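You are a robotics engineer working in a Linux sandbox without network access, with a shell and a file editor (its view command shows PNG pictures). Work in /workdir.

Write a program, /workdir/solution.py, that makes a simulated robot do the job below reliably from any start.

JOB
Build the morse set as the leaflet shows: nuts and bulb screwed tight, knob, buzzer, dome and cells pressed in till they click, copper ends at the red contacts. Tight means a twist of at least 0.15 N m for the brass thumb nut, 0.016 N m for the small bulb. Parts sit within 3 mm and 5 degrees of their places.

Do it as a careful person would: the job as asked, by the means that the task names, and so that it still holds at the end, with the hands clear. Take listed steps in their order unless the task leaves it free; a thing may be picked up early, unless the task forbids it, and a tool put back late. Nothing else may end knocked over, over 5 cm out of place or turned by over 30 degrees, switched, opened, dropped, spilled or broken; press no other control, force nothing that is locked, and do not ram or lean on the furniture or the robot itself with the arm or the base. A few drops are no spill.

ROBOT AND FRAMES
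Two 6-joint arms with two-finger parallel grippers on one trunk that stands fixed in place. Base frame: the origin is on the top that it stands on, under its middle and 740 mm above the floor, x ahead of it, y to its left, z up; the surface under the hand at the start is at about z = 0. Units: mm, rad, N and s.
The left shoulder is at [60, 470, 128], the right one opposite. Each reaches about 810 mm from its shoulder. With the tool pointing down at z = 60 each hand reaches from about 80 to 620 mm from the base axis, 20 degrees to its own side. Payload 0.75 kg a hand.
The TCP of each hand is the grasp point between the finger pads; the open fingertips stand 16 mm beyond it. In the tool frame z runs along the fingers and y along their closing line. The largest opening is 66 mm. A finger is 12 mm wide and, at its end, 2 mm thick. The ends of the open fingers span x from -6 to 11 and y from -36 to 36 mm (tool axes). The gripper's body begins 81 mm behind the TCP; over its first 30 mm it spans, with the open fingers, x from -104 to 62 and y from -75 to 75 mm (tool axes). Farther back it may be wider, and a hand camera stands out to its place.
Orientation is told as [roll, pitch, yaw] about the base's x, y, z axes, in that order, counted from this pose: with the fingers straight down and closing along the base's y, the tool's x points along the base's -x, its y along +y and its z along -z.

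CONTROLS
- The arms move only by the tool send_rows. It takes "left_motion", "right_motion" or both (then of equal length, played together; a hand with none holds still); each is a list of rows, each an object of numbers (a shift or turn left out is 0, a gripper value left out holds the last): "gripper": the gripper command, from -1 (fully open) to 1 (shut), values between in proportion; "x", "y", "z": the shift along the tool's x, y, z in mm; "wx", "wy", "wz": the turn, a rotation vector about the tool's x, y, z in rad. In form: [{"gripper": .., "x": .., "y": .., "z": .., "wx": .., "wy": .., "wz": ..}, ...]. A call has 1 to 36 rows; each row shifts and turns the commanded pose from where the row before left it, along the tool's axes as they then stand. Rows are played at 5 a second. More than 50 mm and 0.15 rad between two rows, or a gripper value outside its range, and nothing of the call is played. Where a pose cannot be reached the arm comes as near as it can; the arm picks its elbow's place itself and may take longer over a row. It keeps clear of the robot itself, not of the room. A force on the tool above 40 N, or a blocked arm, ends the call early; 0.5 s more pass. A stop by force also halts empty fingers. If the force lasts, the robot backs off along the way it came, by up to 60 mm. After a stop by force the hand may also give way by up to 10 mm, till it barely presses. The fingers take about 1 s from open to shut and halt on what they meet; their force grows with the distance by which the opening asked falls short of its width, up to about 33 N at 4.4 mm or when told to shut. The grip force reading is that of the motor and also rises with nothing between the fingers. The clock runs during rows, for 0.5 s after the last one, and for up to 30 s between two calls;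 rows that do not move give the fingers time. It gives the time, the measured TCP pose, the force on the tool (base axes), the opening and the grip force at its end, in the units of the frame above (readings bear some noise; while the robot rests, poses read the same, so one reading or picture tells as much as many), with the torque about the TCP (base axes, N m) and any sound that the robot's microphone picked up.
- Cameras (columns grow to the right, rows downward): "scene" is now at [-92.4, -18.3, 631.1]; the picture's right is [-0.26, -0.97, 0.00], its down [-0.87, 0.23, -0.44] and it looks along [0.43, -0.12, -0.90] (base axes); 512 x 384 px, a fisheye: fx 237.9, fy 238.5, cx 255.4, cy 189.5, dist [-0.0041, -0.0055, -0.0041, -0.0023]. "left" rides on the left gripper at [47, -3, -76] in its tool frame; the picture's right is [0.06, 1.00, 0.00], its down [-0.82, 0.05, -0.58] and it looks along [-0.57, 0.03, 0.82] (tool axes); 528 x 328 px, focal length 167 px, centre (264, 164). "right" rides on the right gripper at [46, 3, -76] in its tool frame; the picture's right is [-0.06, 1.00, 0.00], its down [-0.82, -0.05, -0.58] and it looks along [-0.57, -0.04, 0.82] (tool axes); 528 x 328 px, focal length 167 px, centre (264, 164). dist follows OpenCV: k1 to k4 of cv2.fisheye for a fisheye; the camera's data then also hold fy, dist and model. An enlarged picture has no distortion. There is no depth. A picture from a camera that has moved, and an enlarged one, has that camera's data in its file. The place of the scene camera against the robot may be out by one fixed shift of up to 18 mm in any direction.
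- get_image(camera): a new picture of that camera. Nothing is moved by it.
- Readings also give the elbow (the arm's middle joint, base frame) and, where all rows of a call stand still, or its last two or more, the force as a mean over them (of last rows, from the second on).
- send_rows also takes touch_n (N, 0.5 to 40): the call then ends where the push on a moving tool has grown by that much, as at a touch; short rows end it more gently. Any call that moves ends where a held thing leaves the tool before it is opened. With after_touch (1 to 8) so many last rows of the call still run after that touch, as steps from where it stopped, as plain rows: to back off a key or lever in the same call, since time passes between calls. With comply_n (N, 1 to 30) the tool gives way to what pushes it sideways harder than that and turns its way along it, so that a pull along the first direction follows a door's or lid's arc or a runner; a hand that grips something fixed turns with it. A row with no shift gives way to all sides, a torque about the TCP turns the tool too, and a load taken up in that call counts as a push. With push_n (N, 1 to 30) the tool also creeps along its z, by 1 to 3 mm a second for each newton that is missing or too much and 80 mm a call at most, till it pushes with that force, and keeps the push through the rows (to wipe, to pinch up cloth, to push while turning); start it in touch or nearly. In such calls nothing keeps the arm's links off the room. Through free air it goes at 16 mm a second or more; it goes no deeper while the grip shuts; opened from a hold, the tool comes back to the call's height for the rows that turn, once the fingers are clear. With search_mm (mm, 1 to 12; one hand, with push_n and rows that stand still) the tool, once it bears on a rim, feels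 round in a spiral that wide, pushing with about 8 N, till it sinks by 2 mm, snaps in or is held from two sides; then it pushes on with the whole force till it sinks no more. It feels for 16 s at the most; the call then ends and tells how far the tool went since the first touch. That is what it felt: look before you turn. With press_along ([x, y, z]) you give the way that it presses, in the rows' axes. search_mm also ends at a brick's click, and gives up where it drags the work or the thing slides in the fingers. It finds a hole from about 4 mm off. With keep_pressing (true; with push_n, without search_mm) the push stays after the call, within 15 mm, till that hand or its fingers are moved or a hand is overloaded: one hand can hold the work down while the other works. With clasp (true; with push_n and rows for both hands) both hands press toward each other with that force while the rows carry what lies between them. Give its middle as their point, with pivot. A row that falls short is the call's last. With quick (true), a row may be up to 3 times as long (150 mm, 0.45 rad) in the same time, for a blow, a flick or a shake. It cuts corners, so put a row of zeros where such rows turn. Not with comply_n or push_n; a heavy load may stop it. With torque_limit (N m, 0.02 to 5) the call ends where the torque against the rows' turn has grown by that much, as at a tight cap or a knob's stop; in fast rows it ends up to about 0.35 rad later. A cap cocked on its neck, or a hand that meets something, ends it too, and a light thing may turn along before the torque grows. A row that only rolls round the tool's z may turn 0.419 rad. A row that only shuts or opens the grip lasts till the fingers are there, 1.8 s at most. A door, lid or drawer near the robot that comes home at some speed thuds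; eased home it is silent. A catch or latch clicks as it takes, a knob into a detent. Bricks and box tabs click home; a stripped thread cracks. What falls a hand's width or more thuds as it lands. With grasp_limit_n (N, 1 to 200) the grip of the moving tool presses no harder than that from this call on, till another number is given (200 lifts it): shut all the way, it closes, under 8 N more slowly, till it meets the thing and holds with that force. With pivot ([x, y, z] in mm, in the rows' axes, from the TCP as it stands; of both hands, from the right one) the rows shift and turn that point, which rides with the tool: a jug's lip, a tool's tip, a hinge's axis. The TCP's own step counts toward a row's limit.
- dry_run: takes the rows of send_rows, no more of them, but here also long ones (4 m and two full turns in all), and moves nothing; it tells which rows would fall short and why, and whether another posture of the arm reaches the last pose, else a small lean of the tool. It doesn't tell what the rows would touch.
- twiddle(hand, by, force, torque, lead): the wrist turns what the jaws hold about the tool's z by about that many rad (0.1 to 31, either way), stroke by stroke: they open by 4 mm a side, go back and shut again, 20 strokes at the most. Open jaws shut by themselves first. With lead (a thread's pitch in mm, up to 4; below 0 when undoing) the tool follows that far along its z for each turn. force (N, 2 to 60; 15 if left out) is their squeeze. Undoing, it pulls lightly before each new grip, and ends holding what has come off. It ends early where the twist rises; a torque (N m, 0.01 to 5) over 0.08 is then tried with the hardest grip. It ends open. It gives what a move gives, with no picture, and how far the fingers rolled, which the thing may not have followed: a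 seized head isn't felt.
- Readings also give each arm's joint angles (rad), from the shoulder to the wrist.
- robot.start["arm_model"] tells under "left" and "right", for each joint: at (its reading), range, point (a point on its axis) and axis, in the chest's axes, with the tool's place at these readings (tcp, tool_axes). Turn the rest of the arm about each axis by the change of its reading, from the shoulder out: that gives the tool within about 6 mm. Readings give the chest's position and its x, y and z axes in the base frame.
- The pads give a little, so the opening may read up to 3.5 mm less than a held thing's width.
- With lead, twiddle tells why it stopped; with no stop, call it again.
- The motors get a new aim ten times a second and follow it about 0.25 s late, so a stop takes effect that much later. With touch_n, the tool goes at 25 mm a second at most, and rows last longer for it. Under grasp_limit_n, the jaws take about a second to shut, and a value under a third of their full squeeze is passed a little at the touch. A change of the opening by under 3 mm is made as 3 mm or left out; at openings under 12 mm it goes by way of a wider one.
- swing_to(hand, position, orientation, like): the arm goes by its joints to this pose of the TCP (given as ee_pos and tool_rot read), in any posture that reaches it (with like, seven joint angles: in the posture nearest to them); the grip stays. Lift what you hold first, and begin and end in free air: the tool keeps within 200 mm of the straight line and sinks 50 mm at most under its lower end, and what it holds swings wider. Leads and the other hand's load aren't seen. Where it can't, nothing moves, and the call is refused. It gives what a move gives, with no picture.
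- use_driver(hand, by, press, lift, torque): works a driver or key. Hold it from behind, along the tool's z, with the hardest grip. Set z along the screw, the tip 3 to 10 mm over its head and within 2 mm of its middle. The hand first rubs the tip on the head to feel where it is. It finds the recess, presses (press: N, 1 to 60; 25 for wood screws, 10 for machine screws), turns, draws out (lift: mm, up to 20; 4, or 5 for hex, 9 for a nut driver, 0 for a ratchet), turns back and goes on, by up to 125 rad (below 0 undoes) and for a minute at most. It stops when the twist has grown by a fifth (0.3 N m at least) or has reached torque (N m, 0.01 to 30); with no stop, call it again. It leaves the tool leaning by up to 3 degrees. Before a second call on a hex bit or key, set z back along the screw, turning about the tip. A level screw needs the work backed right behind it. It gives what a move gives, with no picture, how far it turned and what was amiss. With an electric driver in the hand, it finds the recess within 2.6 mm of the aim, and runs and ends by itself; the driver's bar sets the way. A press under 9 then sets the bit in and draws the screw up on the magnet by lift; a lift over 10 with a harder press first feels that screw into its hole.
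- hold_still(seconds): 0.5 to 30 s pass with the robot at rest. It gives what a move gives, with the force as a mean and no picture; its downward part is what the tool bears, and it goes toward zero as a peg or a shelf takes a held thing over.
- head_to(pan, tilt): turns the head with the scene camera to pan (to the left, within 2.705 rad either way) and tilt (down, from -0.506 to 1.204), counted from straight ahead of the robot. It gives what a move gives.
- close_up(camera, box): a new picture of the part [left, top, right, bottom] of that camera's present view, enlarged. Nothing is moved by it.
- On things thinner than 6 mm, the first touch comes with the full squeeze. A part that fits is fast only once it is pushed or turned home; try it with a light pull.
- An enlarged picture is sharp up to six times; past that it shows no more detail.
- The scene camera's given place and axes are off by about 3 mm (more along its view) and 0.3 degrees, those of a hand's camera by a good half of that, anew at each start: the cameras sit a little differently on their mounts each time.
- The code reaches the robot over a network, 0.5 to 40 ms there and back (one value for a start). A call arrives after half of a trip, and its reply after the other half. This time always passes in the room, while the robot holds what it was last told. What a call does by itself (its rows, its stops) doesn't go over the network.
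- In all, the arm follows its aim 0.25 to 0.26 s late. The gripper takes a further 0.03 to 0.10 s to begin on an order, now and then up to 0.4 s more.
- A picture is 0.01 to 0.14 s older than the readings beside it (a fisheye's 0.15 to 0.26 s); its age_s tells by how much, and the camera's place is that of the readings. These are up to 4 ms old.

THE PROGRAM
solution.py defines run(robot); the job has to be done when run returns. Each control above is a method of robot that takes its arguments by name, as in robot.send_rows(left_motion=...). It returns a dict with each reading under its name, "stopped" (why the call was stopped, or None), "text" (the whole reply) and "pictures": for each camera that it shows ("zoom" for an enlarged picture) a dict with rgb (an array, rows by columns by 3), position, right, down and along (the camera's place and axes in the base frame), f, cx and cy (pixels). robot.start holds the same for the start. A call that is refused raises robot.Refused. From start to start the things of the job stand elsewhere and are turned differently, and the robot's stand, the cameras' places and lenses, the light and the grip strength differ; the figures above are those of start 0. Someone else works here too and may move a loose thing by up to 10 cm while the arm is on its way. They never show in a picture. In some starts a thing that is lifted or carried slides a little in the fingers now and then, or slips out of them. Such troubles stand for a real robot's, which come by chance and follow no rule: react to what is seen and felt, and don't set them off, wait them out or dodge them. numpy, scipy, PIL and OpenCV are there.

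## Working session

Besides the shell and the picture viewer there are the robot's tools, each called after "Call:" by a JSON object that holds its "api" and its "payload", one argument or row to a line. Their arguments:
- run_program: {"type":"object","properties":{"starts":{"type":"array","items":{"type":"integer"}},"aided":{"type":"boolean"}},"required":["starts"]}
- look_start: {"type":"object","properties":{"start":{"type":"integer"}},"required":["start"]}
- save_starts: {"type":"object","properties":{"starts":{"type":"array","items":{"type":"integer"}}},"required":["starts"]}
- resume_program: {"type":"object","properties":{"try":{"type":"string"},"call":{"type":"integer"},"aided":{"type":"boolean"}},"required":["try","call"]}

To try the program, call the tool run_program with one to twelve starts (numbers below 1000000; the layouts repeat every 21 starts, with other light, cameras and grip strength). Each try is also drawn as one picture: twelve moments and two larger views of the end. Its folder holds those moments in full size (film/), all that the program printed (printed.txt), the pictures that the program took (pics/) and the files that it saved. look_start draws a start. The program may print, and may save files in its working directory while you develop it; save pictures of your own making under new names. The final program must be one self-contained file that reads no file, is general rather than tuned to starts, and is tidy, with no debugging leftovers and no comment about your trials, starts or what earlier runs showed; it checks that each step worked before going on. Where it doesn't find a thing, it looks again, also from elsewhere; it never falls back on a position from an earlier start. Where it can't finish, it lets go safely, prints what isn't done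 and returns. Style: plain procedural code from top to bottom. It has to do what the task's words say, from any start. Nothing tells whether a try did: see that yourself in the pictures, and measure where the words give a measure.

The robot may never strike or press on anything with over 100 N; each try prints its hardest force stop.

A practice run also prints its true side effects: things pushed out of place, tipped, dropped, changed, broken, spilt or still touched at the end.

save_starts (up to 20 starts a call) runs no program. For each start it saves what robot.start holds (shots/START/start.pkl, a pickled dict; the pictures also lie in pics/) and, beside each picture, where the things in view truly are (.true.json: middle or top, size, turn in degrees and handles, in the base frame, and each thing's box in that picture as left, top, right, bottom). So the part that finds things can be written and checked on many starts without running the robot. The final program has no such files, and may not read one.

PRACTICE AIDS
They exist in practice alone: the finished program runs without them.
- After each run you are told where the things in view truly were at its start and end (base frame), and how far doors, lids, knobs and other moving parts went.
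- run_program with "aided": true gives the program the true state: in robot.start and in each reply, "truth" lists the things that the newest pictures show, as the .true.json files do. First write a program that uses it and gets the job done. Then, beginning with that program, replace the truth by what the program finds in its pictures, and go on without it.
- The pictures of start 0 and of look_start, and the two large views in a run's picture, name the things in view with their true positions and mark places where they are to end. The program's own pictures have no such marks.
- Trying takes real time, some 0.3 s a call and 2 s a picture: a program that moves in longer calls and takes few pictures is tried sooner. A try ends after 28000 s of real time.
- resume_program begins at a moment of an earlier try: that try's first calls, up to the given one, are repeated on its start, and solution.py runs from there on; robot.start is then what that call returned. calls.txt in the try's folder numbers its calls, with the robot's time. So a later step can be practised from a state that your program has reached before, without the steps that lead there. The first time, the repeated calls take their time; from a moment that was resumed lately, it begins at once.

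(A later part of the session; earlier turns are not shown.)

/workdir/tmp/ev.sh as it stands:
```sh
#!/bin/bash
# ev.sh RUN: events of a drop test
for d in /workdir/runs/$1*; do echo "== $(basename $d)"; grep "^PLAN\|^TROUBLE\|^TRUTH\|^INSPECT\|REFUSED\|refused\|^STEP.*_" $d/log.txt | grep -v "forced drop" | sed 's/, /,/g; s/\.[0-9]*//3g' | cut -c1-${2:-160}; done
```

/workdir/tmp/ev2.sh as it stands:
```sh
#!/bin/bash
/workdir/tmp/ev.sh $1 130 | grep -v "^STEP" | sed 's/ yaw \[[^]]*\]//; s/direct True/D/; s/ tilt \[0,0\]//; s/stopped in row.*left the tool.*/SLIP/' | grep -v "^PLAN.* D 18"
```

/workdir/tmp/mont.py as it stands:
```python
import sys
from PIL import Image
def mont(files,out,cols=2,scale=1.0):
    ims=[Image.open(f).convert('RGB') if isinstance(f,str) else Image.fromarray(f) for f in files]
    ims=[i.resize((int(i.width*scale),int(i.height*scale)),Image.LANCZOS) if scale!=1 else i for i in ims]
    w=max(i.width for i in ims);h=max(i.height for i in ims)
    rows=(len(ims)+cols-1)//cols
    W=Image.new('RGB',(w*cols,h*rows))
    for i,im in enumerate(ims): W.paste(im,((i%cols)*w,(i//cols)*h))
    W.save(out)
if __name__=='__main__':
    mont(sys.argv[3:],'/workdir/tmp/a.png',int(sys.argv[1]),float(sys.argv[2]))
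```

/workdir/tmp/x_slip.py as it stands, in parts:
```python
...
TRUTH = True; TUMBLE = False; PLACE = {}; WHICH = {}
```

```bash
cd /workdir; tmp/ev2.sh 060_start1 | cut -c1-170 | tail -70
```

```text
INSPECT bulb 0.649 [142.54,-52,25] [-2,89,0] 2
PLAN bulb right direct False 6 tilt [39,50] grip [0,0,21] 12
PLAN dome right D 6 grip [0,0,21] 28
TRUTH dome [194.0,-192.0,15] yaw -1 tilt 90
INSPECT dome 0.834 [198.41,-188,15] [-87,90,0] 2
PLAN dome right relay 0 False 6 tilt [50,40] grip [0,0,14] 28
INSPECT dome 0.774 [128.62,-53,36] [48,0,0] 2
TRUTH cell 1 [186.0,44.0,36] yaw -93 tilt 71
TRUTH cell 1 [220.0,-337.0,17] yaw 86 tilt 0
INSPECT cell 0.849 [230.84,-332,16] [179,-0,0] 2
TRUTH cell 2 [186.0,44.0,34] yaw -90 tilt 71
TRUTH cell 2 [218.0,-336.0,17] yaw 87 tilt 0
INSPECT cell 0.777 [228.41,-332,16] [-179,-0,0] 2
== 060_start18
TRUTH spacer [236.0,191.0,10] yaw 1 tilt 0
INSPECT spacer 0.926 [234.48,190,8] [1,-0,-0] 2
PLAN strip left D 6 grip [-6,0,-4] 18
TRUTH strip [166.0,263.0,21] yaw 1 tilt 0
INSPECT strip 0.766 [165.2,263,19] [0,-0,0] 2
PLAN strip left D 6 grip [-6,0,-4] 18
TROUBLE nut 1 the nut is not where it was call 196
TRUTH nut 1 [146.0,259.0,11] yaw 78 tilt 0
TRUTH nut 1 [110.0,188.0,11] yaw 91 tilt 0
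INSPECT nut 0.822 [108.28,187,11] [-39,0,0] 2
TRUTH nut 1 [146.0,259.0,11] yaw 78 tilt 0
TRUTH nut 1 [107.0,86.0,45] yaw 98 tilt 0
INSPECT nut 0.687 [144.18,259,12] [-12,0,0] 2
TRUTH nut 2 [128.0,127.0,20] yaw 149 tilt 58
TRUTH nut 2 [112.0,91.0,39] yaw 117 tilt 0
INSPECT nut 0.675 [126.41,126,20] [88,59,0] 2
TRUTH knob [65.0,-15.0,32] yaw 105 tilt 119
INSPECT knob 0.743 [64.1,-16,32] [172,118,0] 2
PLAN knob right relay 118 False 2 tilt [1,1] grip [0,0,13] 28
INSPECT knob 0.869 [141.74,3,27] [46,179,0] 2
PLAN knob left relay 89 False 2 tilt [39,50] grip [0,0,13] 28
INSPECT knob 0.633 [139.93,-4,32] [-127,89,0] 2
PLAN knob right relay 0 False 6 tilt [39,50] grip [0,0,15] 28
INSPECT knob 0.961 [143.64,-7,29] [45,0,0] 2
TRUTH buzzer [187.0,-59.0,31] yaw 80 tilt 15
INSPECT buzzer 0.739 [188.03,-57,32] [-111,14,0] 2
TRUTH bulb [154.0,-280.0,11] yaw 168 tilt 90
INSPECT bulb 0.641 [156.29,-278,11] [-101,89,0] 2
PLAN bulb right relay 19 False 2 tilt [19,50] grip [0,0,21] 12
INSPECT bulb 0.691 [136.84,-6,24] [170,90,0] 2
PLAN bulb left relay 20 False 2 tilt [20,50] grip [0,0,21] 12
INSPECT bulb 0.656 [136.57,-7,24] [168,90,0] 2
PLAN bulb left relay 20 False 2 tilt [20,50] grip [0,0,21] 12
INSPECT bulb 0.646 [134.16,-6,24] [166,90,0] 2
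PLAN bulb left relay 19 False 2 tilt [20,50] grip [0,0,21] 12
INSPECT bulb 0.665 [133.28,-7,24] [167,90,0] 2
PLAN bulb left relay 19 False 2 tilt [20,50] grip [0,0,21] 12
INSPECT bulb 0.699 [138.23,-7,25] [169,90,0] 2
PLAN bulb left relay 19 False 2 tilt [20,50] grip [0,0,21] 12
TROUBLE bulb no hand can bring the bulb to its place call 1577
TRUTH bulb [136.0,-6.0,25] yaw 82 tilt 90
INSPECT bulb 0.751 [135.3,-6,25] [173,89,0] 2
PLAN bulb right relay 49 False 2 tilt [0,40] grip [0,0,21] 12
INSPECT bulb 0.713 [144.73,-2,25] [53,80,0] 2
PLAN bulb right direct False 6 tilt [20,60] grip [0,0,21] 12
TRUTH dome [152.0,-325.0,23] yaw 87 tilt 0
INSPECT dome 0.679 [156.79,-322,23] [39,0,0] 2
PLAN cell 1 right relay 0 True 6 grip [0,0,0] 24
TRUTH cell 1 [202.0,-160.0,13] yaw -96 tilt 25
TRUTH cell 1 [225.0,-323.0,17] yaw 87 tilt 0
INSPECT cell 0.746 [205.14,-157,13] [-5,0,-0] 2
PLAN cell 1 right relay 0 True 6 grip [0,0,0] 24
INSPECT cell 0.837 [230.49,-319,17] [177,-0,-0] 2
TRUTH cell 2 [206.0,90.0,35] yaw -99 tilt 27
TRUTH cell 2 [87.0,-234.0,17] yaw 4 tilt 86
INSPECT cell 0.942 [90.66,-232,16] [95,-0,0] 2
```

```bash
cd /workdir; cat tmp/ev.sh; tmp/ev2.sh "060_start1/" | cut -c1-170 | head -70; grep -n "TROUBLE" runs/060_start1/log.txt runs/060_start15/log.txt runs/060_start11/log.txt | cut -c1-160
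```

```text
#!/bin/bash
# ev.sh RUN: events of a drop test
for d in /workdir/runs/$1*; do echo "== $(basename $d)"; grep "^PLAN\|^TROUBLE\|^TRUTH\|^INSPECT\|REFUSED\|refused\|^STEP.*_" $d/log.txt | grep -v "forced drop" | sed 's/, /,/g; s/\.[0-9]*//3g' | cut -c1-${2:-160}; done
== bulb.pkl
== bulb_.pkl
== buzzer.pkl
== buzzer_.pkl
== calls.txt
== cell1.pkl
== cell1_.pkl
== cell2.pkl
== cell2_.pkl
== dome.pkl
== dome_.pkl
== film
== film.png
== inspect1062.pkl
== inspect1132.pkl
== inspect1204.pkl
== inspect1244.pkl
== inspect126.pkl
== inspect1335.pkl
== inspect142.pkl
== inspect1425.pkl
== inspect1587.pkl
== inspect181.pkl
== inspect197.pkl
== inspect2206.pkl
== inspect231.pkl
== inspect308.pkl
== inspect345.pkl
== inspect379.pkl
== inspect410.pkl
== inspect484.pkl
== inspect629.pkl
== inspect74.pkl
== inspect772.pkl
== inspect842.pkl
== inspect89.pkl
== inspect902.pkl
== inspect922.pkl
== inspect992.pkl
== knob.pkl
== knob_.pkl
== leads.txt
== log.txt
== nut1.pkl
== nut1_.pkl
== nut2.pkl
== nut2_.pkl
== pics
== printed.txt
== snap
== solution.py
== spacer.pkl
== spacer_.pkl
== strip.pkl
== strip_.pkl
runs/060_start1/log.txt:63:TROUBLE spacer forced drop call 45
runs/060_start1/log.txt:138:TROUBLE spacer the fingers do not get down around the spacer call 102
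runs/060_start1/log.txt:202:TROUBLE spacer the fingers do not get down around the spacer call 156
runs/060_start1/log.txt:359:TROUBLE strip forced drop call 279
runs/060_start1/log.txt:422:TROUBLE strip the fingers do not get down around the strip call 321
runs/060_start1/log.txt:469:TROUBLE strip stopped in row 22 (left hand): the held thing left the tool; the commanded pose is now the measured one call 358
runs/060_start1/log.txt:604:TROUBLE nut 1 forced drop call 456
runs/060_start1/log.txt:923:TROUBLE nut 2 forced drop call 646
runs/060_start1/log.txt:1002:TROUBLE nut 2 no nut is in sight call 731
runs/060_start1/log.txt:1052:TROUBLE nut 2 no nut is in sight call 801
runs/060_start1/log.txt:1102:TROUBLE nut 2 no nut is in sight call 871
runs/060_start1/log.txt:1160:TROUBLE nut 2 no nut is in sight call 951
runs/060_start1/log.txt:1210:TROUBLE nut 2 no nut is in sight call 1021
runs/060_start1/log.txt:1260:TROUBLE nut 2 no nut is in sight call 1091
runs/060_start1/log.txt:1310:TROUBLE nut 2 no nut is in sight call 1161
runs/060_start1/log.txt:1335:TROUBLE knob forced drop call 1183
runs/060_start1/log.txt:1516:TROUBLE buzzer forced drop call 1307
runs/060_start1/log.txt:1672:TROUBLE bulb forced drop call 1397
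runs/060_start1/log.txt:1915:TROUBLE dome forced drop call 1559
runs/060_start1/log.txt:2053:TROUBLE cell 1 forced drop call 1644
runs/060_start1/log.txt:2092:TROUBLE cell 1 no cell is in sight call 1707
runs/060_start1/log.txt:2130:TROUBLE cell 1 no cell is in sight call 1770
runs/060_start1/log.txt:2168:TROUBLE cell 1 no cell is in sight call 1833
runs/060_start1/log.txt:2206:TROUBLE cell 1 no cell is in sight call 1896
runs/060_start1/log.txt:2244:TROUBLE cell 1 no cell is in sight call 1959
runs/060_start1/log.txt:2282:TROUBLE cell 1 no cell is in sight call 2022
runs/060_start1/log.txt:2320:TROUBLE cell 1 no cell is in sight call 2085
runs/060_start1/log.txt:2358:TROUBLE cell 2 forced drop call 2115
runs/060_start1/log.txt:2411:TROUBLE cell 2 no cell is in sight call 2185
runs/060_start15/log.txt:70:TROUBLE spacer forced drop call 54
runs/060_start15/log.txt:214:TROUBLE strip no hand can take the strip where it lies call 173
runs/060_start15/log.txt:266:TROUBLE strip forced drop call 214
runs/060_start15/log.txt:377:TROUBLE nut 1 forced drop call 289
runs/060_start15/log.txt:676:TROUBLE nut 2 forced drop call 468
runs/060_start15/log.txt:736:TROUBLE nut 2 no nut is in sight call 538
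runs/060_start15/log.txt:783:TROUBLE nut 2 the nut is not where it was call 598
runs/060_start15/log.txt:831:TROUBLE nut 2 the nut is not where it was call 659
runs/060_start15/log.txt:879:TROUBLE nut 2 the nut is not where it was call 720
runs/060_start15/log.txt:935:TROUBLE nut 2 the nut is not in the fingers call 786
runs/060_start15/log.txt:995:TROUBLE nut 2 the nut is not in the fingers call 855
runs/060_start15/log.txt:1040:TROUBLE nut 2 no nut is in sight call 918
runs/060_start15/log.txt:1065:TROUBLE knob forced drop call 940
runs/060_start15/log.txt:1271:TROUBLE buzzer forced drop call 1097
runs/060_start15/log.txt:1349:TROUBLE buzzer the buzzer does not sit in the fingers as it should call 1143
runs/060_start15/log.txt:1387:TROUBLE buzzer the buzzer does not sit in the fingers as it should call 1159
runs/060_start15/log.txt:1427:TROUBLE buzzer the buzzer does not sit in the fingers as it should call 1175
runs/060_start15/log.txt:1452:TROUBLE buzzer the buzzer does not sit in the fingers as it should call 1183
runs/060_start15/log.txt:1476:TROUBLE buzzer the buzzer does not sit in the fingers as it should call 1190
runs/060_start15/log.txt:1500:TROUBLE buzzer the buzzer does not sit in the fingers as it should call 1197
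runs/060_start15/log.txt:1524:TROUBLE buzzer the buzzer does not sit in the fingers as it should call 1204
runs/060_start15/log.txt:1583:TROUBLE bulb forced drop call 1244
runs/060_start15/log.txt:1930:TROUBLE dome forced drop call 1502
runs/060_start15/log.txt:2151:TROUBLE cell 1 forced drop call 1646
runs/060_start15/log.txt:2222:TROUBLE cell 2 forced drop call 1700
runs/060_start11/log.txt:66:TROUBLE spacer forced drop call 49
runs/060_start11/log.txt:191:TROUBLE strip forced drop call 129
runs/060_start11/log.txt:253:TROUBLE strip the strip is not in the fingers call 171
runs/060_start11/log.txt:319:TROUBLE strip the strip shows no pin, so it lies upside down call 248
runs/060_start11/log.txt:348:TROUBLE strip the strip shows no pin, so it lies upside down call 269
runs/060_start11/log.txt:377:TROUBLE strip the strip shows no pin, so it lies upside down call 290
runs/060_start11/log.txt:440:TROUBLE strip the strip shows no pin, so it lies upside down call 372
runs/060_start11/log.txt:495:TROUBLE strip the strip shows no pin, so it lies upside down call 444
runs/060_start11/log.txt:550:TROUBLE strip the strip shows no pin, so it lies upside down call 516grep: /workdir/runs/060_start1/bulb.pkl/log.txt: Not a directory
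grep: /workdir/runs/060_start1/bulb_.pkl/log.txt: Not a directory
grep: /workdir/runs/060_start1/buzzer.pkl/log.txt: Not a directory
grep: /workdir/runs/060_start1/buzzer_.pkl/log.txt: Not a directory
grep: /workdir/runs/060_start1/calls.txt/log.txt: Not a directory
grep: /workdir/runs/060_start1/cell1.pkl/log.txt: Not a directory
grep: /workdir/runs/060_start1/cell1_.pkl/log.txt: Not a directory
grep: /workdir/runs/060_start1/cell2.pkl/log.txt: Not a directory
grep: /workdir/runs/060_start1/cell2_.pkl/log.txt: Not a directory
grep: /workdir/runs/060_start1/dome.pkl/log.txt: Not a directory
grep: /workdir/runs/060_start1/dome_.pkl/log.txt: Not a directory
grep: /workdir/runs/060_start1/film/log.txt: No such file or directory
grep: /workdir/runs/060_start1/film.png/log.txt: Not a directory
grep: /workdir/runs/060_start1/inspect1062.pkl/log.txt: Not a directory
grep: /workdir/runs/060_start1/inspect1132.pkl/log.txt: Not a directory
grep: /workdir/runs/060_start1/inspect1204.pkl/log.txt: Not a directory
grep: /workdir/runs/060_start1/inspect1244.pkl/log.txt: Not a directory
grep: /workdir/runs/060_start1/inspect126.pkl/log.txt: Not a directory
grep: /workdir/runs/060_start1/inspect1335.pkl/log.txt: Not a directory
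grep: /workdir/runs/060_start1/inspect142.pkl/log.txt: Not a directory
grep: /workdir/runs/060_start1/inspect1425.pkl/log.txt: Not a directory
grep: /workdir/runs/060_start1/inspect1587.pkl/log.txt: Not a directory
grep: /workdir/runs/060_start1/inspect181.pkl/log.txt: Not a directory
grep: /workdir/runs/060_start1/inspect197.pkl/log.txt: Not a directory
grep: /workdir/runs/060_start1/inspect2206.pkl/log.txt: Not a directory
grep: /workdir/runs/060_start1/inspect231.pkl/log.txt: Not a directory
grep: /workdir/runs/060_start1/inspect308.pkl/log.txt: Not a directory
grep: /workdir/runs/060_start1/inspect345.pkl/log.txt: Not a directory
grep: /workdir/runs/060_start1/inspect379.pkl/log.txt: Not a directory
grep: /workdir/runs/060_start1/inspect410.pkl/log.txt: Not a directory
grep: /workdir/runs/060_start1/inspect484.pkl/log.txt: Not a directory
grep: /workdir/runs/060_start1/inspect629.pkl/log.txt: Not a directory
grep: /workdir/runs/060_start1/inspect74.pkl/log.txt: Not a directory
grep: /workdir/runs/060_start1/inspect772.pkl/log.txt: Not a directory
grep: /workdir/runs/060_start1/inspect842.pkl/log.txt: Not a directory
grep: /workdir/runs/060_start1/inspect89.pkl/log.txt: Not a directory
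grep: /workdir/runs/060_start1/inspect902.pkl/log.txt: Not a directory
grep: /workdir/runs/060_start1/inspect922.pkl/log.txt: Not a directory
grep: /workdir/runs/060_start1/inspect992.pkl/log.txt: Not a directory
grep: /workdir/runs/060_start1/knob.pkl/log.txt: Not a directory
grep: /workdir/runs/060_start1/knob_.pkl/log.txt: Not a directory
grep: /workdir/runs/060_start1/leads.txt/log.txt: Not a directory
grep: /workdir/runs/060_start1/log.txt/log.txt: Not a directory
grep: /workdir/runs/060_start1/nut1.pkl/log.txt: Not a directory
grep: /workdir/runs/060_start1/nut1_.pkl/log.txt: Not a directory
grep: /workdir/runs/060_start1/nut2.pkl/log.txt: Not a directory
grep: /workdir/runs/060_start1/nut2_.pkl/log.txt: Not a directory
grep: /workdir/runs/060_start1/pics/log.txt: No such file or directory
grep: /workdir/runs/060_start1/printed.txt/log.txt: Not a directory
grep: /workdir/runs/060_start1/snap/log.txt: No such file or directory
grep: /workdir/runs/060_start1/solution.py/log.txt: Not a directory
grep: /workdir/runs/060_start1/spacer.pkl/log.txt: Not a directory
grep: /workdir/runs/060_start1/spacer_.pkl/log.txt: Not a directory
grep: /workdir/runs/060_start1/strip.pkl/log.txt: Not a directory
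grep: /workdir/runs/060_start1/strip_.pkl/log.txt: Not a directory
```

```bash
cd /workdir; cat > tmp/ev.sh <<'E'
#!/bin/bash
# ev.sh RUN: events of a drop test (RUN ending in a digit after 'start' is exact)
if [ -d /workdir/runs/$1 ]; then L=/workdir/runs/$1; else L=$(ls -d /workdir/runs/$1*); fi
for d in $L; do echo "== $(basename $d)"; grep "^PLAN\|^TROUBLE\|^TRUTH\|^INSPECT\|REFUSED\|refused\|^STEP.*_" $d/log.txt | grep -v "forced drop" | sed 's/, /,/g; s/\.[0-9]*//3g' | cut -c1-${2:-160}; done
E
sed -n 923,1002p runs/060_start1/log.txt | grep -v "dry run\|^  *move\|^ *follow" | cut -c1-200 | head -70
```

```text
TROUBLE nut 2 forced drop call 646
   #647 l swing_to 0  t 1291.5 [127.0, 31.95, 77.0] w 0.0 F [-0.2, -2.6, -0.7]
   #648 l send_rows 2  t 1292.4 [127.0, 31.95, 77.0] w 0.0 F [1.0, -1.6, -2.4]
   #649 l send_rows 3  t 1293.7 [127.4, 31.94, 77.12] w 14.0 F [0.2, -4.1, -1.5]
   #650 l send_rows 16  t 1297.5 [127.69, 30.3, 100.56] w 14.0 F [0.9, -4.3, 1.3]
   #651 r swing_to 0  t 1298.2 [290.2, -480.8, 233.6] w 66.0 F [0.3, 0.1, 0.1]
   #652 l swing_to 0  t 1298.9 [127.69, 30.2, 100.56] w 14.0 F [-0.7, -2.0, -0.7]
   #654 l send_rows 27  t 1304.8 [289.2, 480.01, 230.21] w 14.0 F [-0.5, 0.4, -0.7]
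      snap 148 scene
      snap 149 scene
      snap 150 scene
scene board 0.791 [181.76, -11.93, 6.78] -90.326
light [1.03, 1.08, 1.19]
scene tray 0.734 [162.66, 228.24, -0.43] 0.061
scene tray 0.681 [166.67, -302.17, 0.02] -2.091
scene knob 0.986 [60.28, 192.2, 14.62] [0.0, 0.0, 0.0]
scene buzzer 0.88 [143.27, -261.2, 13.84] [0.0, 0.0, 0.0]
scene bulb 0.812 [96.21, -298.84, 19.01] [0.0, 0.0, 0.0]
scene dome 0.799 [139.69, -340.73, 23.0] [0.0, 0.0, 0.0]
scene cell 0.691 [214.98, -338.47, 16.88] [177.81, -0.0, 0.0]
scene cell 0.638 [217.67, -268.31, 16.88] [-2.77, -0.0, 0.0]
TRUTH nut 2 [129.0, 81.0, 39.0] yaw -20.0 tilt 0
TRUTH nut 2 [127.0, 35.0, 42.0] yaw 141.0 tilt 35
STEP nut 2_ call 660 time 1304.8 1298.2
   #661 l swing_to 0  t 1336.7 [289.81, 480.1, 230.7] w 14.0 F [2.1, 0.5, 2.5]
   #663 l send_rows 27  t 1342.7 [126.7, 30.41, 81.87] w 40.0 F [-1.6, 9.2, -2.1]
board 0.761 [0.12, 0.83, 0.33, 0.13, -0.07, -0.81] sd [0.09, 0.11, 0.16, 0.1, 0.12, 0.07]
      snap 151 board
  errors [0.74, 0.16, 0.28, -2.49, 0.38, -0.11] [0.0, -0.24, 0.11] [0.24, 0.12, 0.0] [182.36, -11.9] -91.01
nut 2 0.202 [1.52, 2.01, 1.67, -0.54, 0.17, 0.02] sd [0.56, 0.29, 1.16, 1.13, 1.18, 1.49]
      snap 152 nut 2
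  fitted [1.52, 2.01, 1.67, -0.54, 0.17, 0.02]
board 0.752 [0.08, 0.14, 0.24, 0.11, -0.07, -0.14] sd [0.09, 0.11, 0.16, 0.1, 0.12, 0.07]
      snap 153 board
  errors [0.74, 0.17, 0.27, -2.49, 0.38, -0.1] [0.0, -0.24, 0.1] [0.23, 0.12, 0.0] [182.36, -11.88] -91.125
nut 2 0.174 [0.69, 0.5, 0.22, -0.13, 0.32, -0.01] sd [0.57, 0.37, 1.3, 1.28, 1.12, 1.49]
      snap 154 nut 2
  fitted [0.69, 0.5, 5.72, -0.13, 0.32, -0.01]
   #669 l swing_to 0  t 1344.4 [126.61, 30.22, 82.07] w 40.0 F [-0.2, 1.7, -2.7]
   #671 l send_rows 18  t 1348.6 [199.78, 1.55, 190.61] w 66.0 F [-2.6, 10.1, -6.3]
   #674 l swing_to 0  t 1369.5 [199.78, 0.93, 192.41] w 66.0 F [-0.1, -3.5, 1.1]
   #676 l send_rows 13  t 1372.6 [79.9, -1.25, 189.33] w 66.0 F [0.0, -3.3, -1.4]
   #679 l swing_to 0  t 1396.8 [80.4, -0.75, 190.72] w 66.0 F [1.2, -3.5, 1.3]
   #681 l send_rows 17  t 1400.8 [201.67, 218.9, 191.08] w 66.0 F [1.9, -3.2, 1.3]
   #684 l swing_to 0  t 1419.0 [201.37, 219.2, 191.18] w 66.0 F [0.4, -1.4, -1.5]
   #686 l send_rows 13  t 1422.1 [78.94, 220.15, 189.46] w 66.0 F [-0.4, 0.8, 0.1]
   #688 l swing_to 0  t 1442.4 [79.43, 219.75, 189.75] w 66.0 F [0.7, -2.5, 0.2]
   #690 l send_rows 20  t 1446.9 [290.16, 479.77, 228.95] w 66.0 F [3.5, 0.9, -1.0]
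   #693 r send_rows 23  t 1452.2 [180.8, -51.7, 97.9] w 66.0 F [1.7, 5.0, 0.5]
mount [-0.82, 0.82, 0.33, 0.0, 0.0, -0.0] [np.float64(0.96), np.float64(0.96), np.float64(0.96), np.float64(0.96), np.float64(0.96)]
      snap 155 mount
board 0.832 [3.06, 3.8, 1.72, 1.68, -0.89, 1.76] sd [0.12, 0.11, 0.18, 0.2, 0.15, 0.07]
      snap 156 board
  errors [-0.5, 0.16, 0.21, 1.92, -0.74, 0.49] [-0.0, -0.04, 0.05] [-0.04, 0.01, 0.02] [182.31, -11.44] -90.992
   #698 r send_rows 20  t 1457.7 [192.84, -42.5, 88.35] w 66.0 F [0.5, 0.5, 0.3]
board 0.898 [0.09, -0.34, -0.69, -0.04, 0.31, 0.21] sd [0.09, 0.11, 0.2, 0.2, 0.14, 0.06]
      snap 157 board
  errors [-0.45, 0.14, 0.13, 1.82, -0.5, 0.65] [-0.09, -0.2, 0.05] [-0.05, 0.12, 0.03] [182.16, -12.26] -90.96
   #701 r send_rows 28  t 1464.0 [212.46, -53.26, 86.84] w 66.0 F [0.7, 0.0, -1.5]
board 0.91 [0.75, 0.33, 0.04, 0.0, -0.15, 0.11] sd [0.1, 0.09, 0.21, 0.19, 0.2, 0.08]
      snap 158 board
  errors [-0.39, 0.11, 0.19, 1.8, -0.6, 0.88] [0.05, -0.38, 0.06] [-0.03, 0.17, 0.04] [182.02, -12.32] -91.089
   #704 r send_rows 35  t 1471.8 [202.19, 7.03, 80.47] w 66.0 F [-0.8, -2.1, -0.3]
board 0.888 [-0.33, -0.54, -0.37, -0.02, 0.1, -0.04] sd [0.06, 0.07, 0.13, 0.15, 0.11, 0.05]
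      snap 159 board
  errors [-0.44, 0.02, 0.29, 1.78, -0.59, 0.64] [0.14, -0.35, 0.12] [-0.05, 0.19, 0.02] [182.09, -12.93] -90.888
   #706 r swing_to 0  t 1472.7 [202.61, 6.48, 80.63] w 66.0 F [1.7, 4.8, 0.0]
   #708 r send_rows 36  t 1480.4 [199.38, -219.66, 190.12] w 66.0 F [3.9, 5.8, 1.9]
   #709 r send_rows 1  t 1481.1 [199.38, -219.76, 190.12] w 66.0 F [0.0, 1.7, -1.3]
   #712 r swing_to 0  t 1500.9 [199.79, -220.04, 191.13] w 66.0 F [-0.2, 3.0, 1.5]
```

```bash
cd /workdir; cat dev/find.py
```

```text
from see import *

# ---------------------------------------------------------------- finding things on the table

GRID = 2.0
TABLE = np.stack(np.meshgrid(np.arange(-60, 520, GRID), np.arange(-560, 560, GRID), indexing='ij'), -1)


def likeness(colours):
    """How much each colour looks like each material, from 0 to 1."""
    def features(rgb):
        return np.log(rgb + 20) @ np.array([[0.15, 1, 0], [0.15, -1, 0.8], [0.15, 0, -0.8]])

    a, b = features(colours.astype(np.float32)), features(PALETTE)
    distance = (a ** 2).sum(-1)[..., None] - 2 * a @ b.T + (b ** 2).sum(-1)
    weights = np.exp(-distance / 0.04)
    weights[..., [DARK, BLACK]] = weights[..., [DARK, BLACK]].max(-1, keepdims=True)
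    return (weights / np.maximum(weights.max(-1, keepdims=True), 0.05)).astype(np.float32)


def margin_in(picture, points):
    """How many pixels inside the picture's border these points lie."""
    pixels = project(picture, points)
    return np.minimum(pixels, picture['rgb'].shape[1::-1] - pixels).min(-1)


def from_above(bodies, spots):
    """The height and the material of what lies uppermost at these spots (x, y)."""
    rays = np.column_stack([spots / 1e6, -np.ones(len(spots))])
    depth, material, _ = cast_rays(bodies, pose(1e6 * UP), rays)
    return 1e6 - depth, material


def top_view(pictures, height):
    """The materials at this height, seen from straight above; later pictures cover earlier ones."""
    points = np.concatenate([TABLE, np.full_like(TABLE[..., :1], height)], -1)
    view = np.zeros(points.shape, np.float32)
    for picture in pictures:
        shown = margin_in(picture, points) > 2
        view[shown] = colours_at(picture, project(picture, points))[shown]
    return likeness(view)


def stencils(shape, rest):
    """For each material a filter that answers to the shape from above, and against more of the same around it."""
    half = int(np.linalg.norm(corners_of(shape, rest)[:, :2], axis=1).max() / GRID) + 6
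    steps = np.arange(-half, half + 1) * GRID
    spots = np.stack(np.meshgrid(steps, steps, indexing='ij'), -1).reshape(-1, 2)
    height, material = (values.reshape(len(steps), -1) for values in from_above([(shape, rest)], spots))
    inside, counts = np.isfinite(height).astype(np.uint8), np.bincount(material[material != ANY])
    band = cv2.dilate(inside, np.ones((9, 9))) > cv2.dilate(inside, np.ones((3, 3)))
    filters = {m: (material == m) / np.sqrt(counts[m]) / np.sqrt(counts).sum() for m in np.flatnonzero(counts > 0.02 * counts.sum())}
    filters[counts.argmax()] = filters[counts.argmax()] - 0.7 * band / band.sum()
    return filters


def candidates(view, shape, rest, turns, count, allowed=True, apart=20):
    """The places and turns at which the top view looks most like the shape."""
    filters, scores = stencils(shape, rest), []
    for turn in turns:
        score = 0
        for material, stencil in filters.items():
            middle = (len(stencil) - 1) / 2
            spin = cv2.getRotationMatrix2D((middle, middle), np.degrees(turn), 1)
            score = score + cv2.filter2D(view[..., material], -1, cv2.warpAffine(stencil, spin, stencil.shape),
                                         borderType=cv2.BORDER_CONSTANT)
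        scores.append(score)
    best, which = np.max(scores, 0) * allowed, np.argmax(scores, 0)
    found = []
    for _ in range(count):
        cell = np.unravel_index(best.argmax(), best.shape)
        found.append(pose((*TABLE[cell], 0), (0, 0, turns[which[cell]])) @ rest)
        best[np.linalg.norm(TABLE - TABLE[cell], axis=-1) < apart] = -1
    return found


def agreement(picture, shape, T, others):
    """How far the picture shows the shape's colours where it should, and where nothing else explains them."""
    pixels = project(picture, corners_of(shape, T))
    spots = np.stack(np.meshgrid(*np.linspace(pixels.min(0), pixels.max(0), 40).T), -1)
    rays = rays_at(picture, spots.reshape(-1, 2))
    _, material, owner = cast_rays([(shape, T), *others], picture['pose'], rays)
    behind = cast_rays(others, picture['pose'], rays)[1]
    own = np.isin(owner, [id(s) for s in shape]) & (material != ANY)
    colours = colours_at(picture, spots).reshape(-1, 3)
    alike = likeness(colours)
    alike[colours[:, 0] > 240, BRASS] = 1  # brass glares
    return (alike[own, material[own]] * (material != behind)[own]).mean() if own.any() else 0.0


def best_picture(pictures, shape, T):
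    return max(pictures, key=lambda picture: min(margin_in(picture, corners_of(shape, T)).min(), 5) * picture['f'])


def confirm(pictures, shape, guess, around, height_doubt=2.0, tilt_doubt=0.3):
    """Fits a candidate to the pictures; gives its merit and its pose."""
    spread = level_scatter(shape, guess, (10, 10, height_doubt), (tilt_doubt, tilt_doubt, max(8, tilt_doubt)))
    T = slide_shape(pictures[0], shape, guess, 6, around, 1.0)[0]
    reaches = (4, 3, 2, 1.5) + (1.5, 1, 0.8) * (tilt_doubt > 1)
    T, share, _ = fit_shape(pictures, shape, guess, spread, around, reaches, T)
    return share * np.mean([agreement(picture, shape, T, around) for picture in pictures]), T


def slide_in_all(pictures, shape, T, around, reach):
    """Slides the shape up to reach (mm) across each picture; gives a score, and the pose where these sightings meet."""
    middle, total, stiffness, pull = middle_of(shape, T), 0, 0.003 * np.eye(3), np.zeros(3)
    for picture in pictures:
        pixels = reach * picture['f'] / depth_in(picture, middle)
        U, score = slide_shape(picture, shape, T, pixels, around, max(1, pixels / 14))
        sight_line = unit(middle_of(shape, U) - eye_of(picture))
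        across = np.eye(3) - np.outer(sight_line, sight_line)
        total, stiffness, pull = total + score, stiffness + across, pull + across @ (middle_of(shape, U) - middle)
    return total, pose(np.linalg.solve(stiffness, pull)) @ T


def attitude(sort, T):
    """A part's heading, pitch and roll, leaving out turns about its own axis that do not show."""
    if sort in ROUND:
        return np.array([np.arctan2(T[1, 2], T[0, 2]), tilt_of(T), 0])
    return np.array([heading(T), -np.arcsin(np.clip(T[2, 0], -1, 1)), np.arctan2(T[2, 1], T[2, 2]) * (sort != 'cell')])


def posed(sort, middle, angles):
    """The pose of a part that has its middle here, and this heading, pitch and roll."""
    return pose(middle, Rotation.from_euler('ZYX', angles).as_matrix()) @ pose(-middle_of(SHAPES[sort], np.eye(4)))


def recognise(pictures, sort, guess, around, reach, count):
    """The merit and the pose of a part within reach (mm) of the guess, which may lie in any way.

    The pose that explains the most edges wins; those in which the part would be at rest on a flat top are favoured."""
    shape, stances = from_afar(SHAPES[sort]), np.radians(STANCES[sort])

    def weighed(favour, merit, T):
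        return favour * merit * sum(len(outline(picture, shape, T, around)['points']) for picture in pictures) ** 0.5, merit, T

    def at_rest(T, stance):
        T = posed(sort, middle_of(shape, T), (attitude(sort, T)[0], *stance))
        return weighed(1, *confirm(pictures, shape, grounded(sort, T, eye_of(pictures[0]), around), around))

    middles = [middle_of(shape, guess) + x * guess[:3, 0] for x in (range(-48, 49, 24) if sort == 'strip' else [0])]
    slid = [slide_in_all(pictures, shape, posed(sort, middle, angles), around, reach)
            for middle in middles for angles in np.radians(TUMBLES.get(sort, ANY_TILT)) + (heading(guess), 0, 0)]
    fits = []
    for _, T in sorted(slid, key=lambda found: -found[0])[:count]:
        fits.append(weighed(0.72 if len(pictures) == 1 else 0.9, *confirm(pictures, shape, T, around, 4, 12)))
        tilts = attitude(sort, fits[-1][2])[1:]
        fits.append(at_rest(fits[-1][2], stances[np.abs(stances - tilts).sum(1).argmin()]))
    best = max(fits, key=lambda fit: fit[0])
    _, merit, T = max([best] + [at_rest(best[2], stance) for stance in stances], key=lambda fit: fit[0])
    return merit, posed(sort, middle_of(shape, T), attitude(sort, T))


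def right_way_round(pictures, T):
    """The strip's pose, or the same with its ends swapped: whichever has its inner hole where the pictures show one."""
    rings = np.array([[(r * np.cos(a), r * np.sin(a), 1) for a in np.arange(16) * np.pi / 8] for r in (1, 2.5, 4, 5.5)])

    def unevenness(U, x):
        colours = np.hstack([colours_at(picture, project(picture, apply(U, rings + (x, 0, 0)))) for picture in pictures])
        return np.abs(contrast(colours[:-1], colours[1:])).mean()

    T = max((T, turned(T, np.pi)), key=lambda U: unevenness(U, -35))
    if unevenness(T, 90) < 0.017:
        raise Trouble('the strip shows no pin, so it lies upside down')
    return T


def heading(T):
    return np.arctan2(T[1, 0], T[0, 0])


def turned(T, angle):
    return T @ pose(rotation=(0, 0, angle))


def clearance(bodies, others):
    """About how near the edges and middles of these bodies come to the others; below 0 they overlap."""
    points = np.concatenate([apply(T, np.r_[s['points'][::3], [s['middle']]]) for shape, T in bodies for s in shape])
    least = 30.0
    for shape, T in others:
        local = apply(inverse(T), points)
        for s in shape:
            near = local[np.linalg.norm(local - s['middle'], axis=1) < s['radius'] + least]
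            if len(near):
                least = min(least, (near @ s['planes'][:, :3].T + s['planes'][:, 3]).max(1).min())
    return least


def obstacles(scene, apart_from=None):
    return ([(TABLE_TOP, np.eye(4)), (assembly(scene), board_pose(scene['place'])), (LEAFLET, scene['leaflet'])]
            + scene['trays'] + [(SHAPES[thing['kind']], thing['pose']) for thing in scene['loose'] if thing is not apart_from])


def settled(shape, T, around, tilt=0.0):
    """The shape's pose once it has sunk onto what is under it, in the lowest place nearby, tilting this far at most."""
    points, middle = apply(T, np.concatenate([s['points'][::4] for s in shape])), middle_of(shape, T)
    shifts = 2.0 * np.array([(x, y) for x in range(-2, 3) for y in range(-2, 3) if abs(x) + abs(y) < 3])
    grounds = from_above(around, (points[:, :2] + shifts[:, None]).reshape(-1, 2))[0].reshape(len(shifts), -1)
    levers = np.column_stack([np.ones(len(points)), points[:, :2] - middle[:2]])
    sinkings = [linprog((1, 0, 0), -levers, points[:, 2] - ground, bounds=[(None, None)] + [(-tilt, tilt)] * 2).x
                if tilt else np.r_[(ground - points[:, 2]).max(), 0, 0] for ground in grounds]
    rise, slope_x, slope_y = min(sinkings, key=lambda sinking: sinking[0])
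    return pose(middle + rise * UP, (slope_y, -slope_x, 0)) @ pose(-middle) @ T


def scene_pictures(robot, pan):
    """Three enlarged pictures from the head that cover the work's part of the table."""
    robot.head_to(pan=pan, tilt=1.2)
    whole, pictures = robot.get_image(camera='scene')['pictures']['scene'], []
    for y in (260, -290, 0):
        ray = apply(inverse(camera_pose(whole)), (170, y, 10))
        middle = whole['f'] * np.arctan2(np.hypot(*ray[:2]), ray[2]) * unit(ray[:2]) + (whole['cx'], whole['cy'])
        window = np.r_[middle - 70, middle + 70].round().astype(int).tolist()
        pictures.append(robot.close_up(camera='scene', box=window)['pictures']['zoom'])
        pictures[-1]['pose'] = camera_pose(pictures[-1])
    CALLS[0] += 5  # DEV
    return pictures


def free_table(scene, pictures):
    """The cells of the top view where things can lie, and which these pictures from one place show."""
    cells, eye = np.concatenate([TABLE, 0 * TABLE[..., :1]], -1), eye_of(pictures[0])
    leaflet = LEAFLET, scene['leaflet'] @ pose((-16, 0, 0))
    allowed = np.isinf(cast_rays([leaflet], pose(eye), cells.reshape(-1, 3) - eye)[0]).reshape(TABLE.shape[:2])
    for middle, radius in ROBOT_FEET:
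        allowed &= np.linalg.norm(TABLE - middle, axis=-1) > radius
    return allowed & np.any([margin_in(picture, cells) > 10 for picture in pictures], 0)


def find_board(scene, pictures):
    """Finds the board, the leaflet and the trays. The board's apparent size tells how high the camera truly is."""
    shape, table = assembly(scene), [(TABLE_TOP, np.eye(4))]
    guesses = candidates(top_view(pictures, BOARD_TOP), shape, np.eye(4), np.radians(np.arange(0, 360, 5)), 4)
    fits = [confirm([best_picture(pictures, shape, T)], shape, T, [], 12) for T in guesses + [board_pose(scene['place'])]]
    merit, board = max(fits, key=lambda fit: fit[0])
    note('scene board', merit, board[:3, 3], np.degrees(heading(board)))
    if merit < 0.4:
        return False
    spots = apply(board, [(x, y, BOARD_TOP) for x in range(-60, 41, 10) for y in (-30, -20, -10)])
    light = np.median(colours_at(pictures[-1], project(pictures[-1], spots)[None])[0], 0) / COLOURS['wood']
    note('light', light)
    for picture in pictures:
        picture['pose'], picture['smooth'] = raised(picture['pose'], -board[2, 3]), picture['smooth'] / light.astype(np.float32)
    scene['place'], scene['trays'] = np.r_[board[:2, 3], heading(board)], []
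    scene['leaflet'] = candidates(top_view(pictures, 0), LEAFLET_FOOT, np.eye(4), np.radians(np.arange(-40, 41, 2)), 1)[0]
    view, allowed = top_view(pictures, 9), free_table(scene, pictures)
    for tray in (KEY_TRAY, LAMP_TRAY):
        guesses = candidates(view, tray, np.eye(4), np.radians(np.arange(-45, 46, 3)), 2, allowed, 150)
        fits = [confirm([best_picture(pictures, tray, T)], tray, T, table, 0.5) for T in guesses]
        merit, T = max(fits, key=lambda fit: fit[0])
        note('scene tray', merit, T[:3, 3], np.degrees(heading(T)))
        if merit > 0.3:
            scene['trays'].append((tray, board_pose((*T[:2, 3], heading(T)))))
            allowed &= np.linalg.norm(TABLE - T[:2, 3], axis=-1) > 150
    return True


def grounded(sort, T, eye, around):
    """Moves a part along the line of sight until it rests on what is under it."""
    shape, tilt = SHAPES[sort], 0.2 * (sort in ('spacer', 'strip'))
    middle = middle_of(shape, T)
    rise = middle_of(shape, settled(shape, T, around, tilt))[2] - middle[2]
    return settled(shape, pose((middle - eye) * rise / (middle - eye)[2]) @ T, around, tilt)


def sightings(pictures, sort, around, allowed, fallen):
    """Merits and poses of what looks like a part of this kind, which stands upright unless it may have fallen."""
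    shape, eye = SHAPES[sort], eye_of(pictures[0])
    rest = pose((STRIP_REST if sort == 'strip' else TRAY_FLOOR - corners_of(shape, np.eye(4))[:, 2].min()) * UP)
    heights = corners_of(shape, rest)[:, 2]
    view = top_view(pictures, 0.7 * heights.max() + 0.3 * heights.min())
    turns = np.radians(np.arange(0, 360, PARTS[sort]['turn step']))
    found = []
    for guess in candidates(view, shape, rest, turns, 14 if len(turns) == 1 else 5, allowed):
        guess = grounded(sort, guess, eye, around)
        best = [best_picture(pictures, shape, guess)]
        if fallen:
            found.append(recognise(best, sort, guess, around, 12, 3))
        else:
            fits = [confirm(best, shape, turned(guess, a), around) for a in (0, np.pi)[:1 + (PARTS[sort]['alike'] == 1)]]
            found += [(merit, pose(T[:3, 3], (0, 0, heading(T)))) for merit, T in fits]
    return [(merit, grounded(sort, T, eye, around)) for merit, T in found if merit > (0.3 if fallen else 0.4)]


def find_parts(scene, pictures, wanted, fallen):
    """Adds to the loose parts those of the wanted kinds that these pictures show: upright, or else lying in any way."""
    around, allowed, wanted = obstacles(scene), free_table(scene, pictures), list(wanted)
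    found = [(merit, T, sort) for sort in dict.fromkeys(wanted) for merit, T in sightings(pictures, sort, around, allowed, fallen)]
    for merit, T, sort in sorted(found, key=lambda f: -f[0]):
        if sort in wanted and clearance([(SHAPES[sort], T)], around) > -3:
            note('scene', sort, merit, middle_of(SHAPES[sort], T), np.degrees(attitude(sort, T)))
            scene['loose'].append({'kind': sort, 'pose': T, 'fallen': fallen})
            around.append((SHAPES[sort], T))
            wanted.remove(sort)
```

```bash
cd /workdir; ls runs/060_start1/snap | sed -n 1,3p; cat tmp/sn.py; cat tmp/c2.py; python tmp/sn.py 060_start1 2 1 150 152 154 >/dev/null
```

```text
001.jpg
002.jpg
003.jpg
import sys,glob
sys.path.insert(0,'/workdir/tmp')
from mont import mont
d=glob.glob('/workdir/runs/%03d_*'%int(sys.argv[1]))[0]
ids=[]
for a in sys.argv[4:]:
    ids+=list(range(int(a.split('-')[0]),int(a.split('-')[1])+1)) if '-' in a else [int(a)]
mont([d+'/snap/%03d.jpg'%i for i in ids],'/workdir/tmp/a.png',int(sys.argv[2]),float(sys.argv[3]))
# offline survey + plan at the dump RUN/name_.pkl
import sys,glob,pickle,os,json,time; sys.path[:0]=['/workdir/dev','/workdir/tmp']; os.chdir('/workdir/tmp')
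from job import *
import find, plan
from pic import pic
run='/workdir/runs/'+sys.argv[1]; name=sys.argv[2]; sort=kind(name)
arms=load(None,run+'/%s_.pkl'%name.replace(' ','')); sc=arms[0]['scene']
import arm as A
pr=lambda *a: print(*[np.round(x,1) if isinstance(x,np.ndarray) else x for x in a])
find.note=plan.note=pr; plan.workable=lambda *a: True
Z=[]
for f in sorted(glob.glob(run+'/pics/*zoom.png'),key=lambda f:int(f.split('/')[-1].split('_')[0])):
    d=json.load(open(f[:-3]+'json'))
    if d['position'][2]>500: Z.append(int(f.split('/')[-1].split('_')[0]))
Z=[pic(run,k) for k in Z[-3:]]
for z in Z: z['pose']=camera_pose(z)
find_board(sc,Z); sc['loose']=[]; t=time.time(); find_parts(sc,Z,[sort],True); print(time.time()-t)
thing=sc['loose'][0]
if sort=='spacer': t=time.time(); print(roomier_place(sc,thing),time.time()-t)
t=time.time(); plan_errand(arms,name,thing,1); print(time.time()-t)Traceback (most recent call last):
  File "/workdir/tmp/sn.py", line 4, in <module>
    d=glob.glob('/workdir/runs/%03d_*'%int(sys.argv[1]))[0]
                                       ~~~^^^^^^^^^^^^^
ValueError: invalid literal for int() with base 10: '060_start1'
```

View /workdir/tmp/a.png

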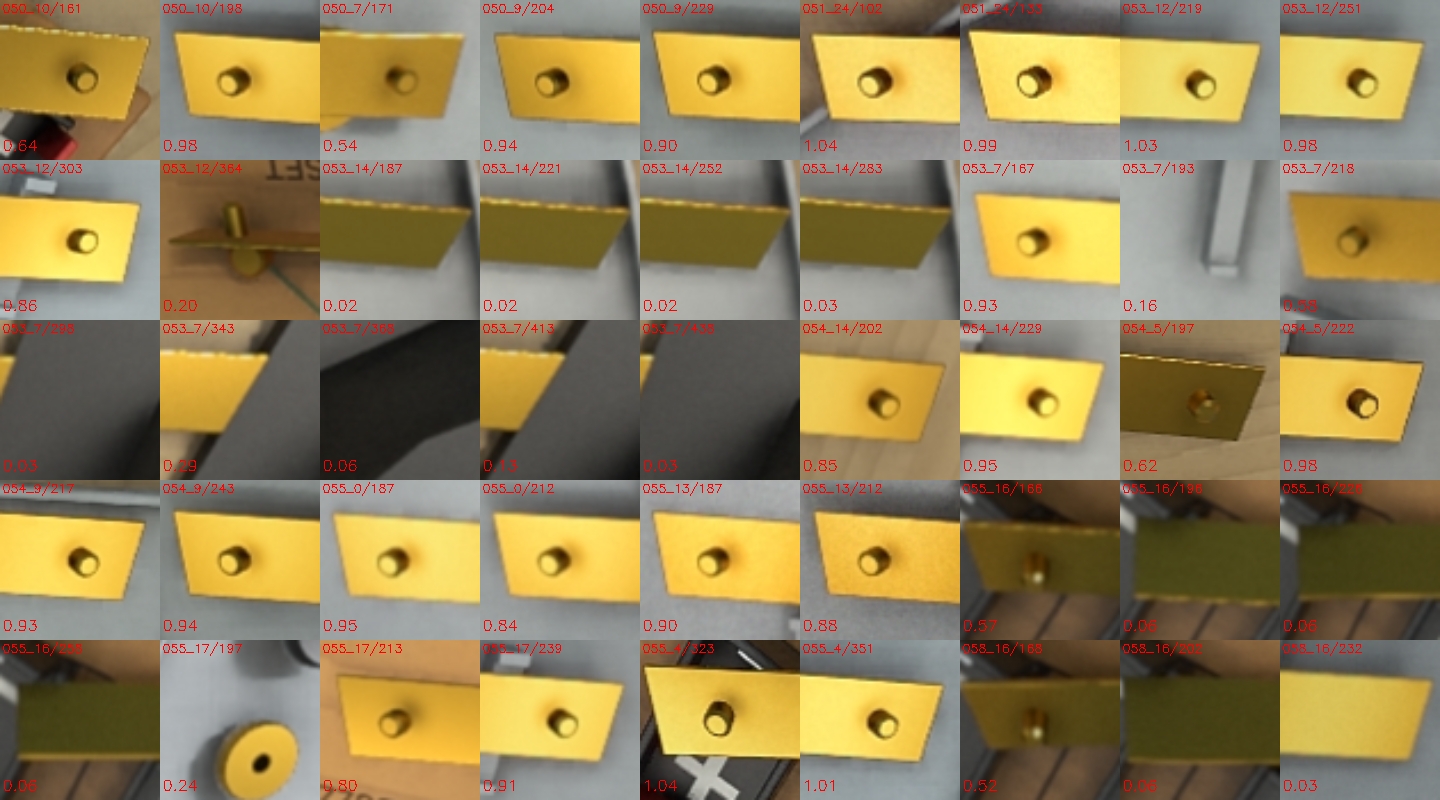

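```bash
cd /workdir; python tmp/mont.py 3 0.7 runs/060_start1/snap/{150,152,154}.jpg runs/060_start15/snap/$(sed -n 676,700p runs/060_start15/log.txt | grep "snap.*scene" | tail -1 | awk '{printf "%03d",$2}').jpg; sed -n 676,740p runs/060_start15/log.txt | grep "snap\|TRUTH\|scene\|INSPECT" | head -30
```

```text
      snap 109 scene
      snap 110 scene
      snap 111 scene
scene board 0.806 [144.51, -38.23, 7.37] -89.362
scene tray 0.826 [158.18, 235.69, -0.29] -2.34
scene tray 0.712 [165.13, -290.86, -0.59] -3.64
scene knob 0.983 [54.79, 202.72, 14.62] [0.0, 0.0, 0.0]
scene buzzer 0.902 [142.68, -249.48, 13.84] [0.0, 0.0, 0.0]
scene bulb 0.844 [94.83, -285.86, 19.01] [0.0, 0.0, 0.0]
scene dome 0.802 [136.97, -328.57, 23.0] [0.0, 0.0, 0.0]
scene cell 0.727 [211.83, -327.95, 16.88] [176.11, -0.0, 0.0]
scene cell 0.667 [216.47, -258.4, 16.88] [-3.64, -0.0, 0.0]
TRUTH nut 2 [93.0, 2.0, 42.0] yaw 111.0 tilt 34
TRUTH nut 2 [96.0, 48.0, 39.0] yaw 117.0 tilt 0
      snap 112 board
      snap 113 nut 2
      snap 114 board
      snap 115 nut 2
```

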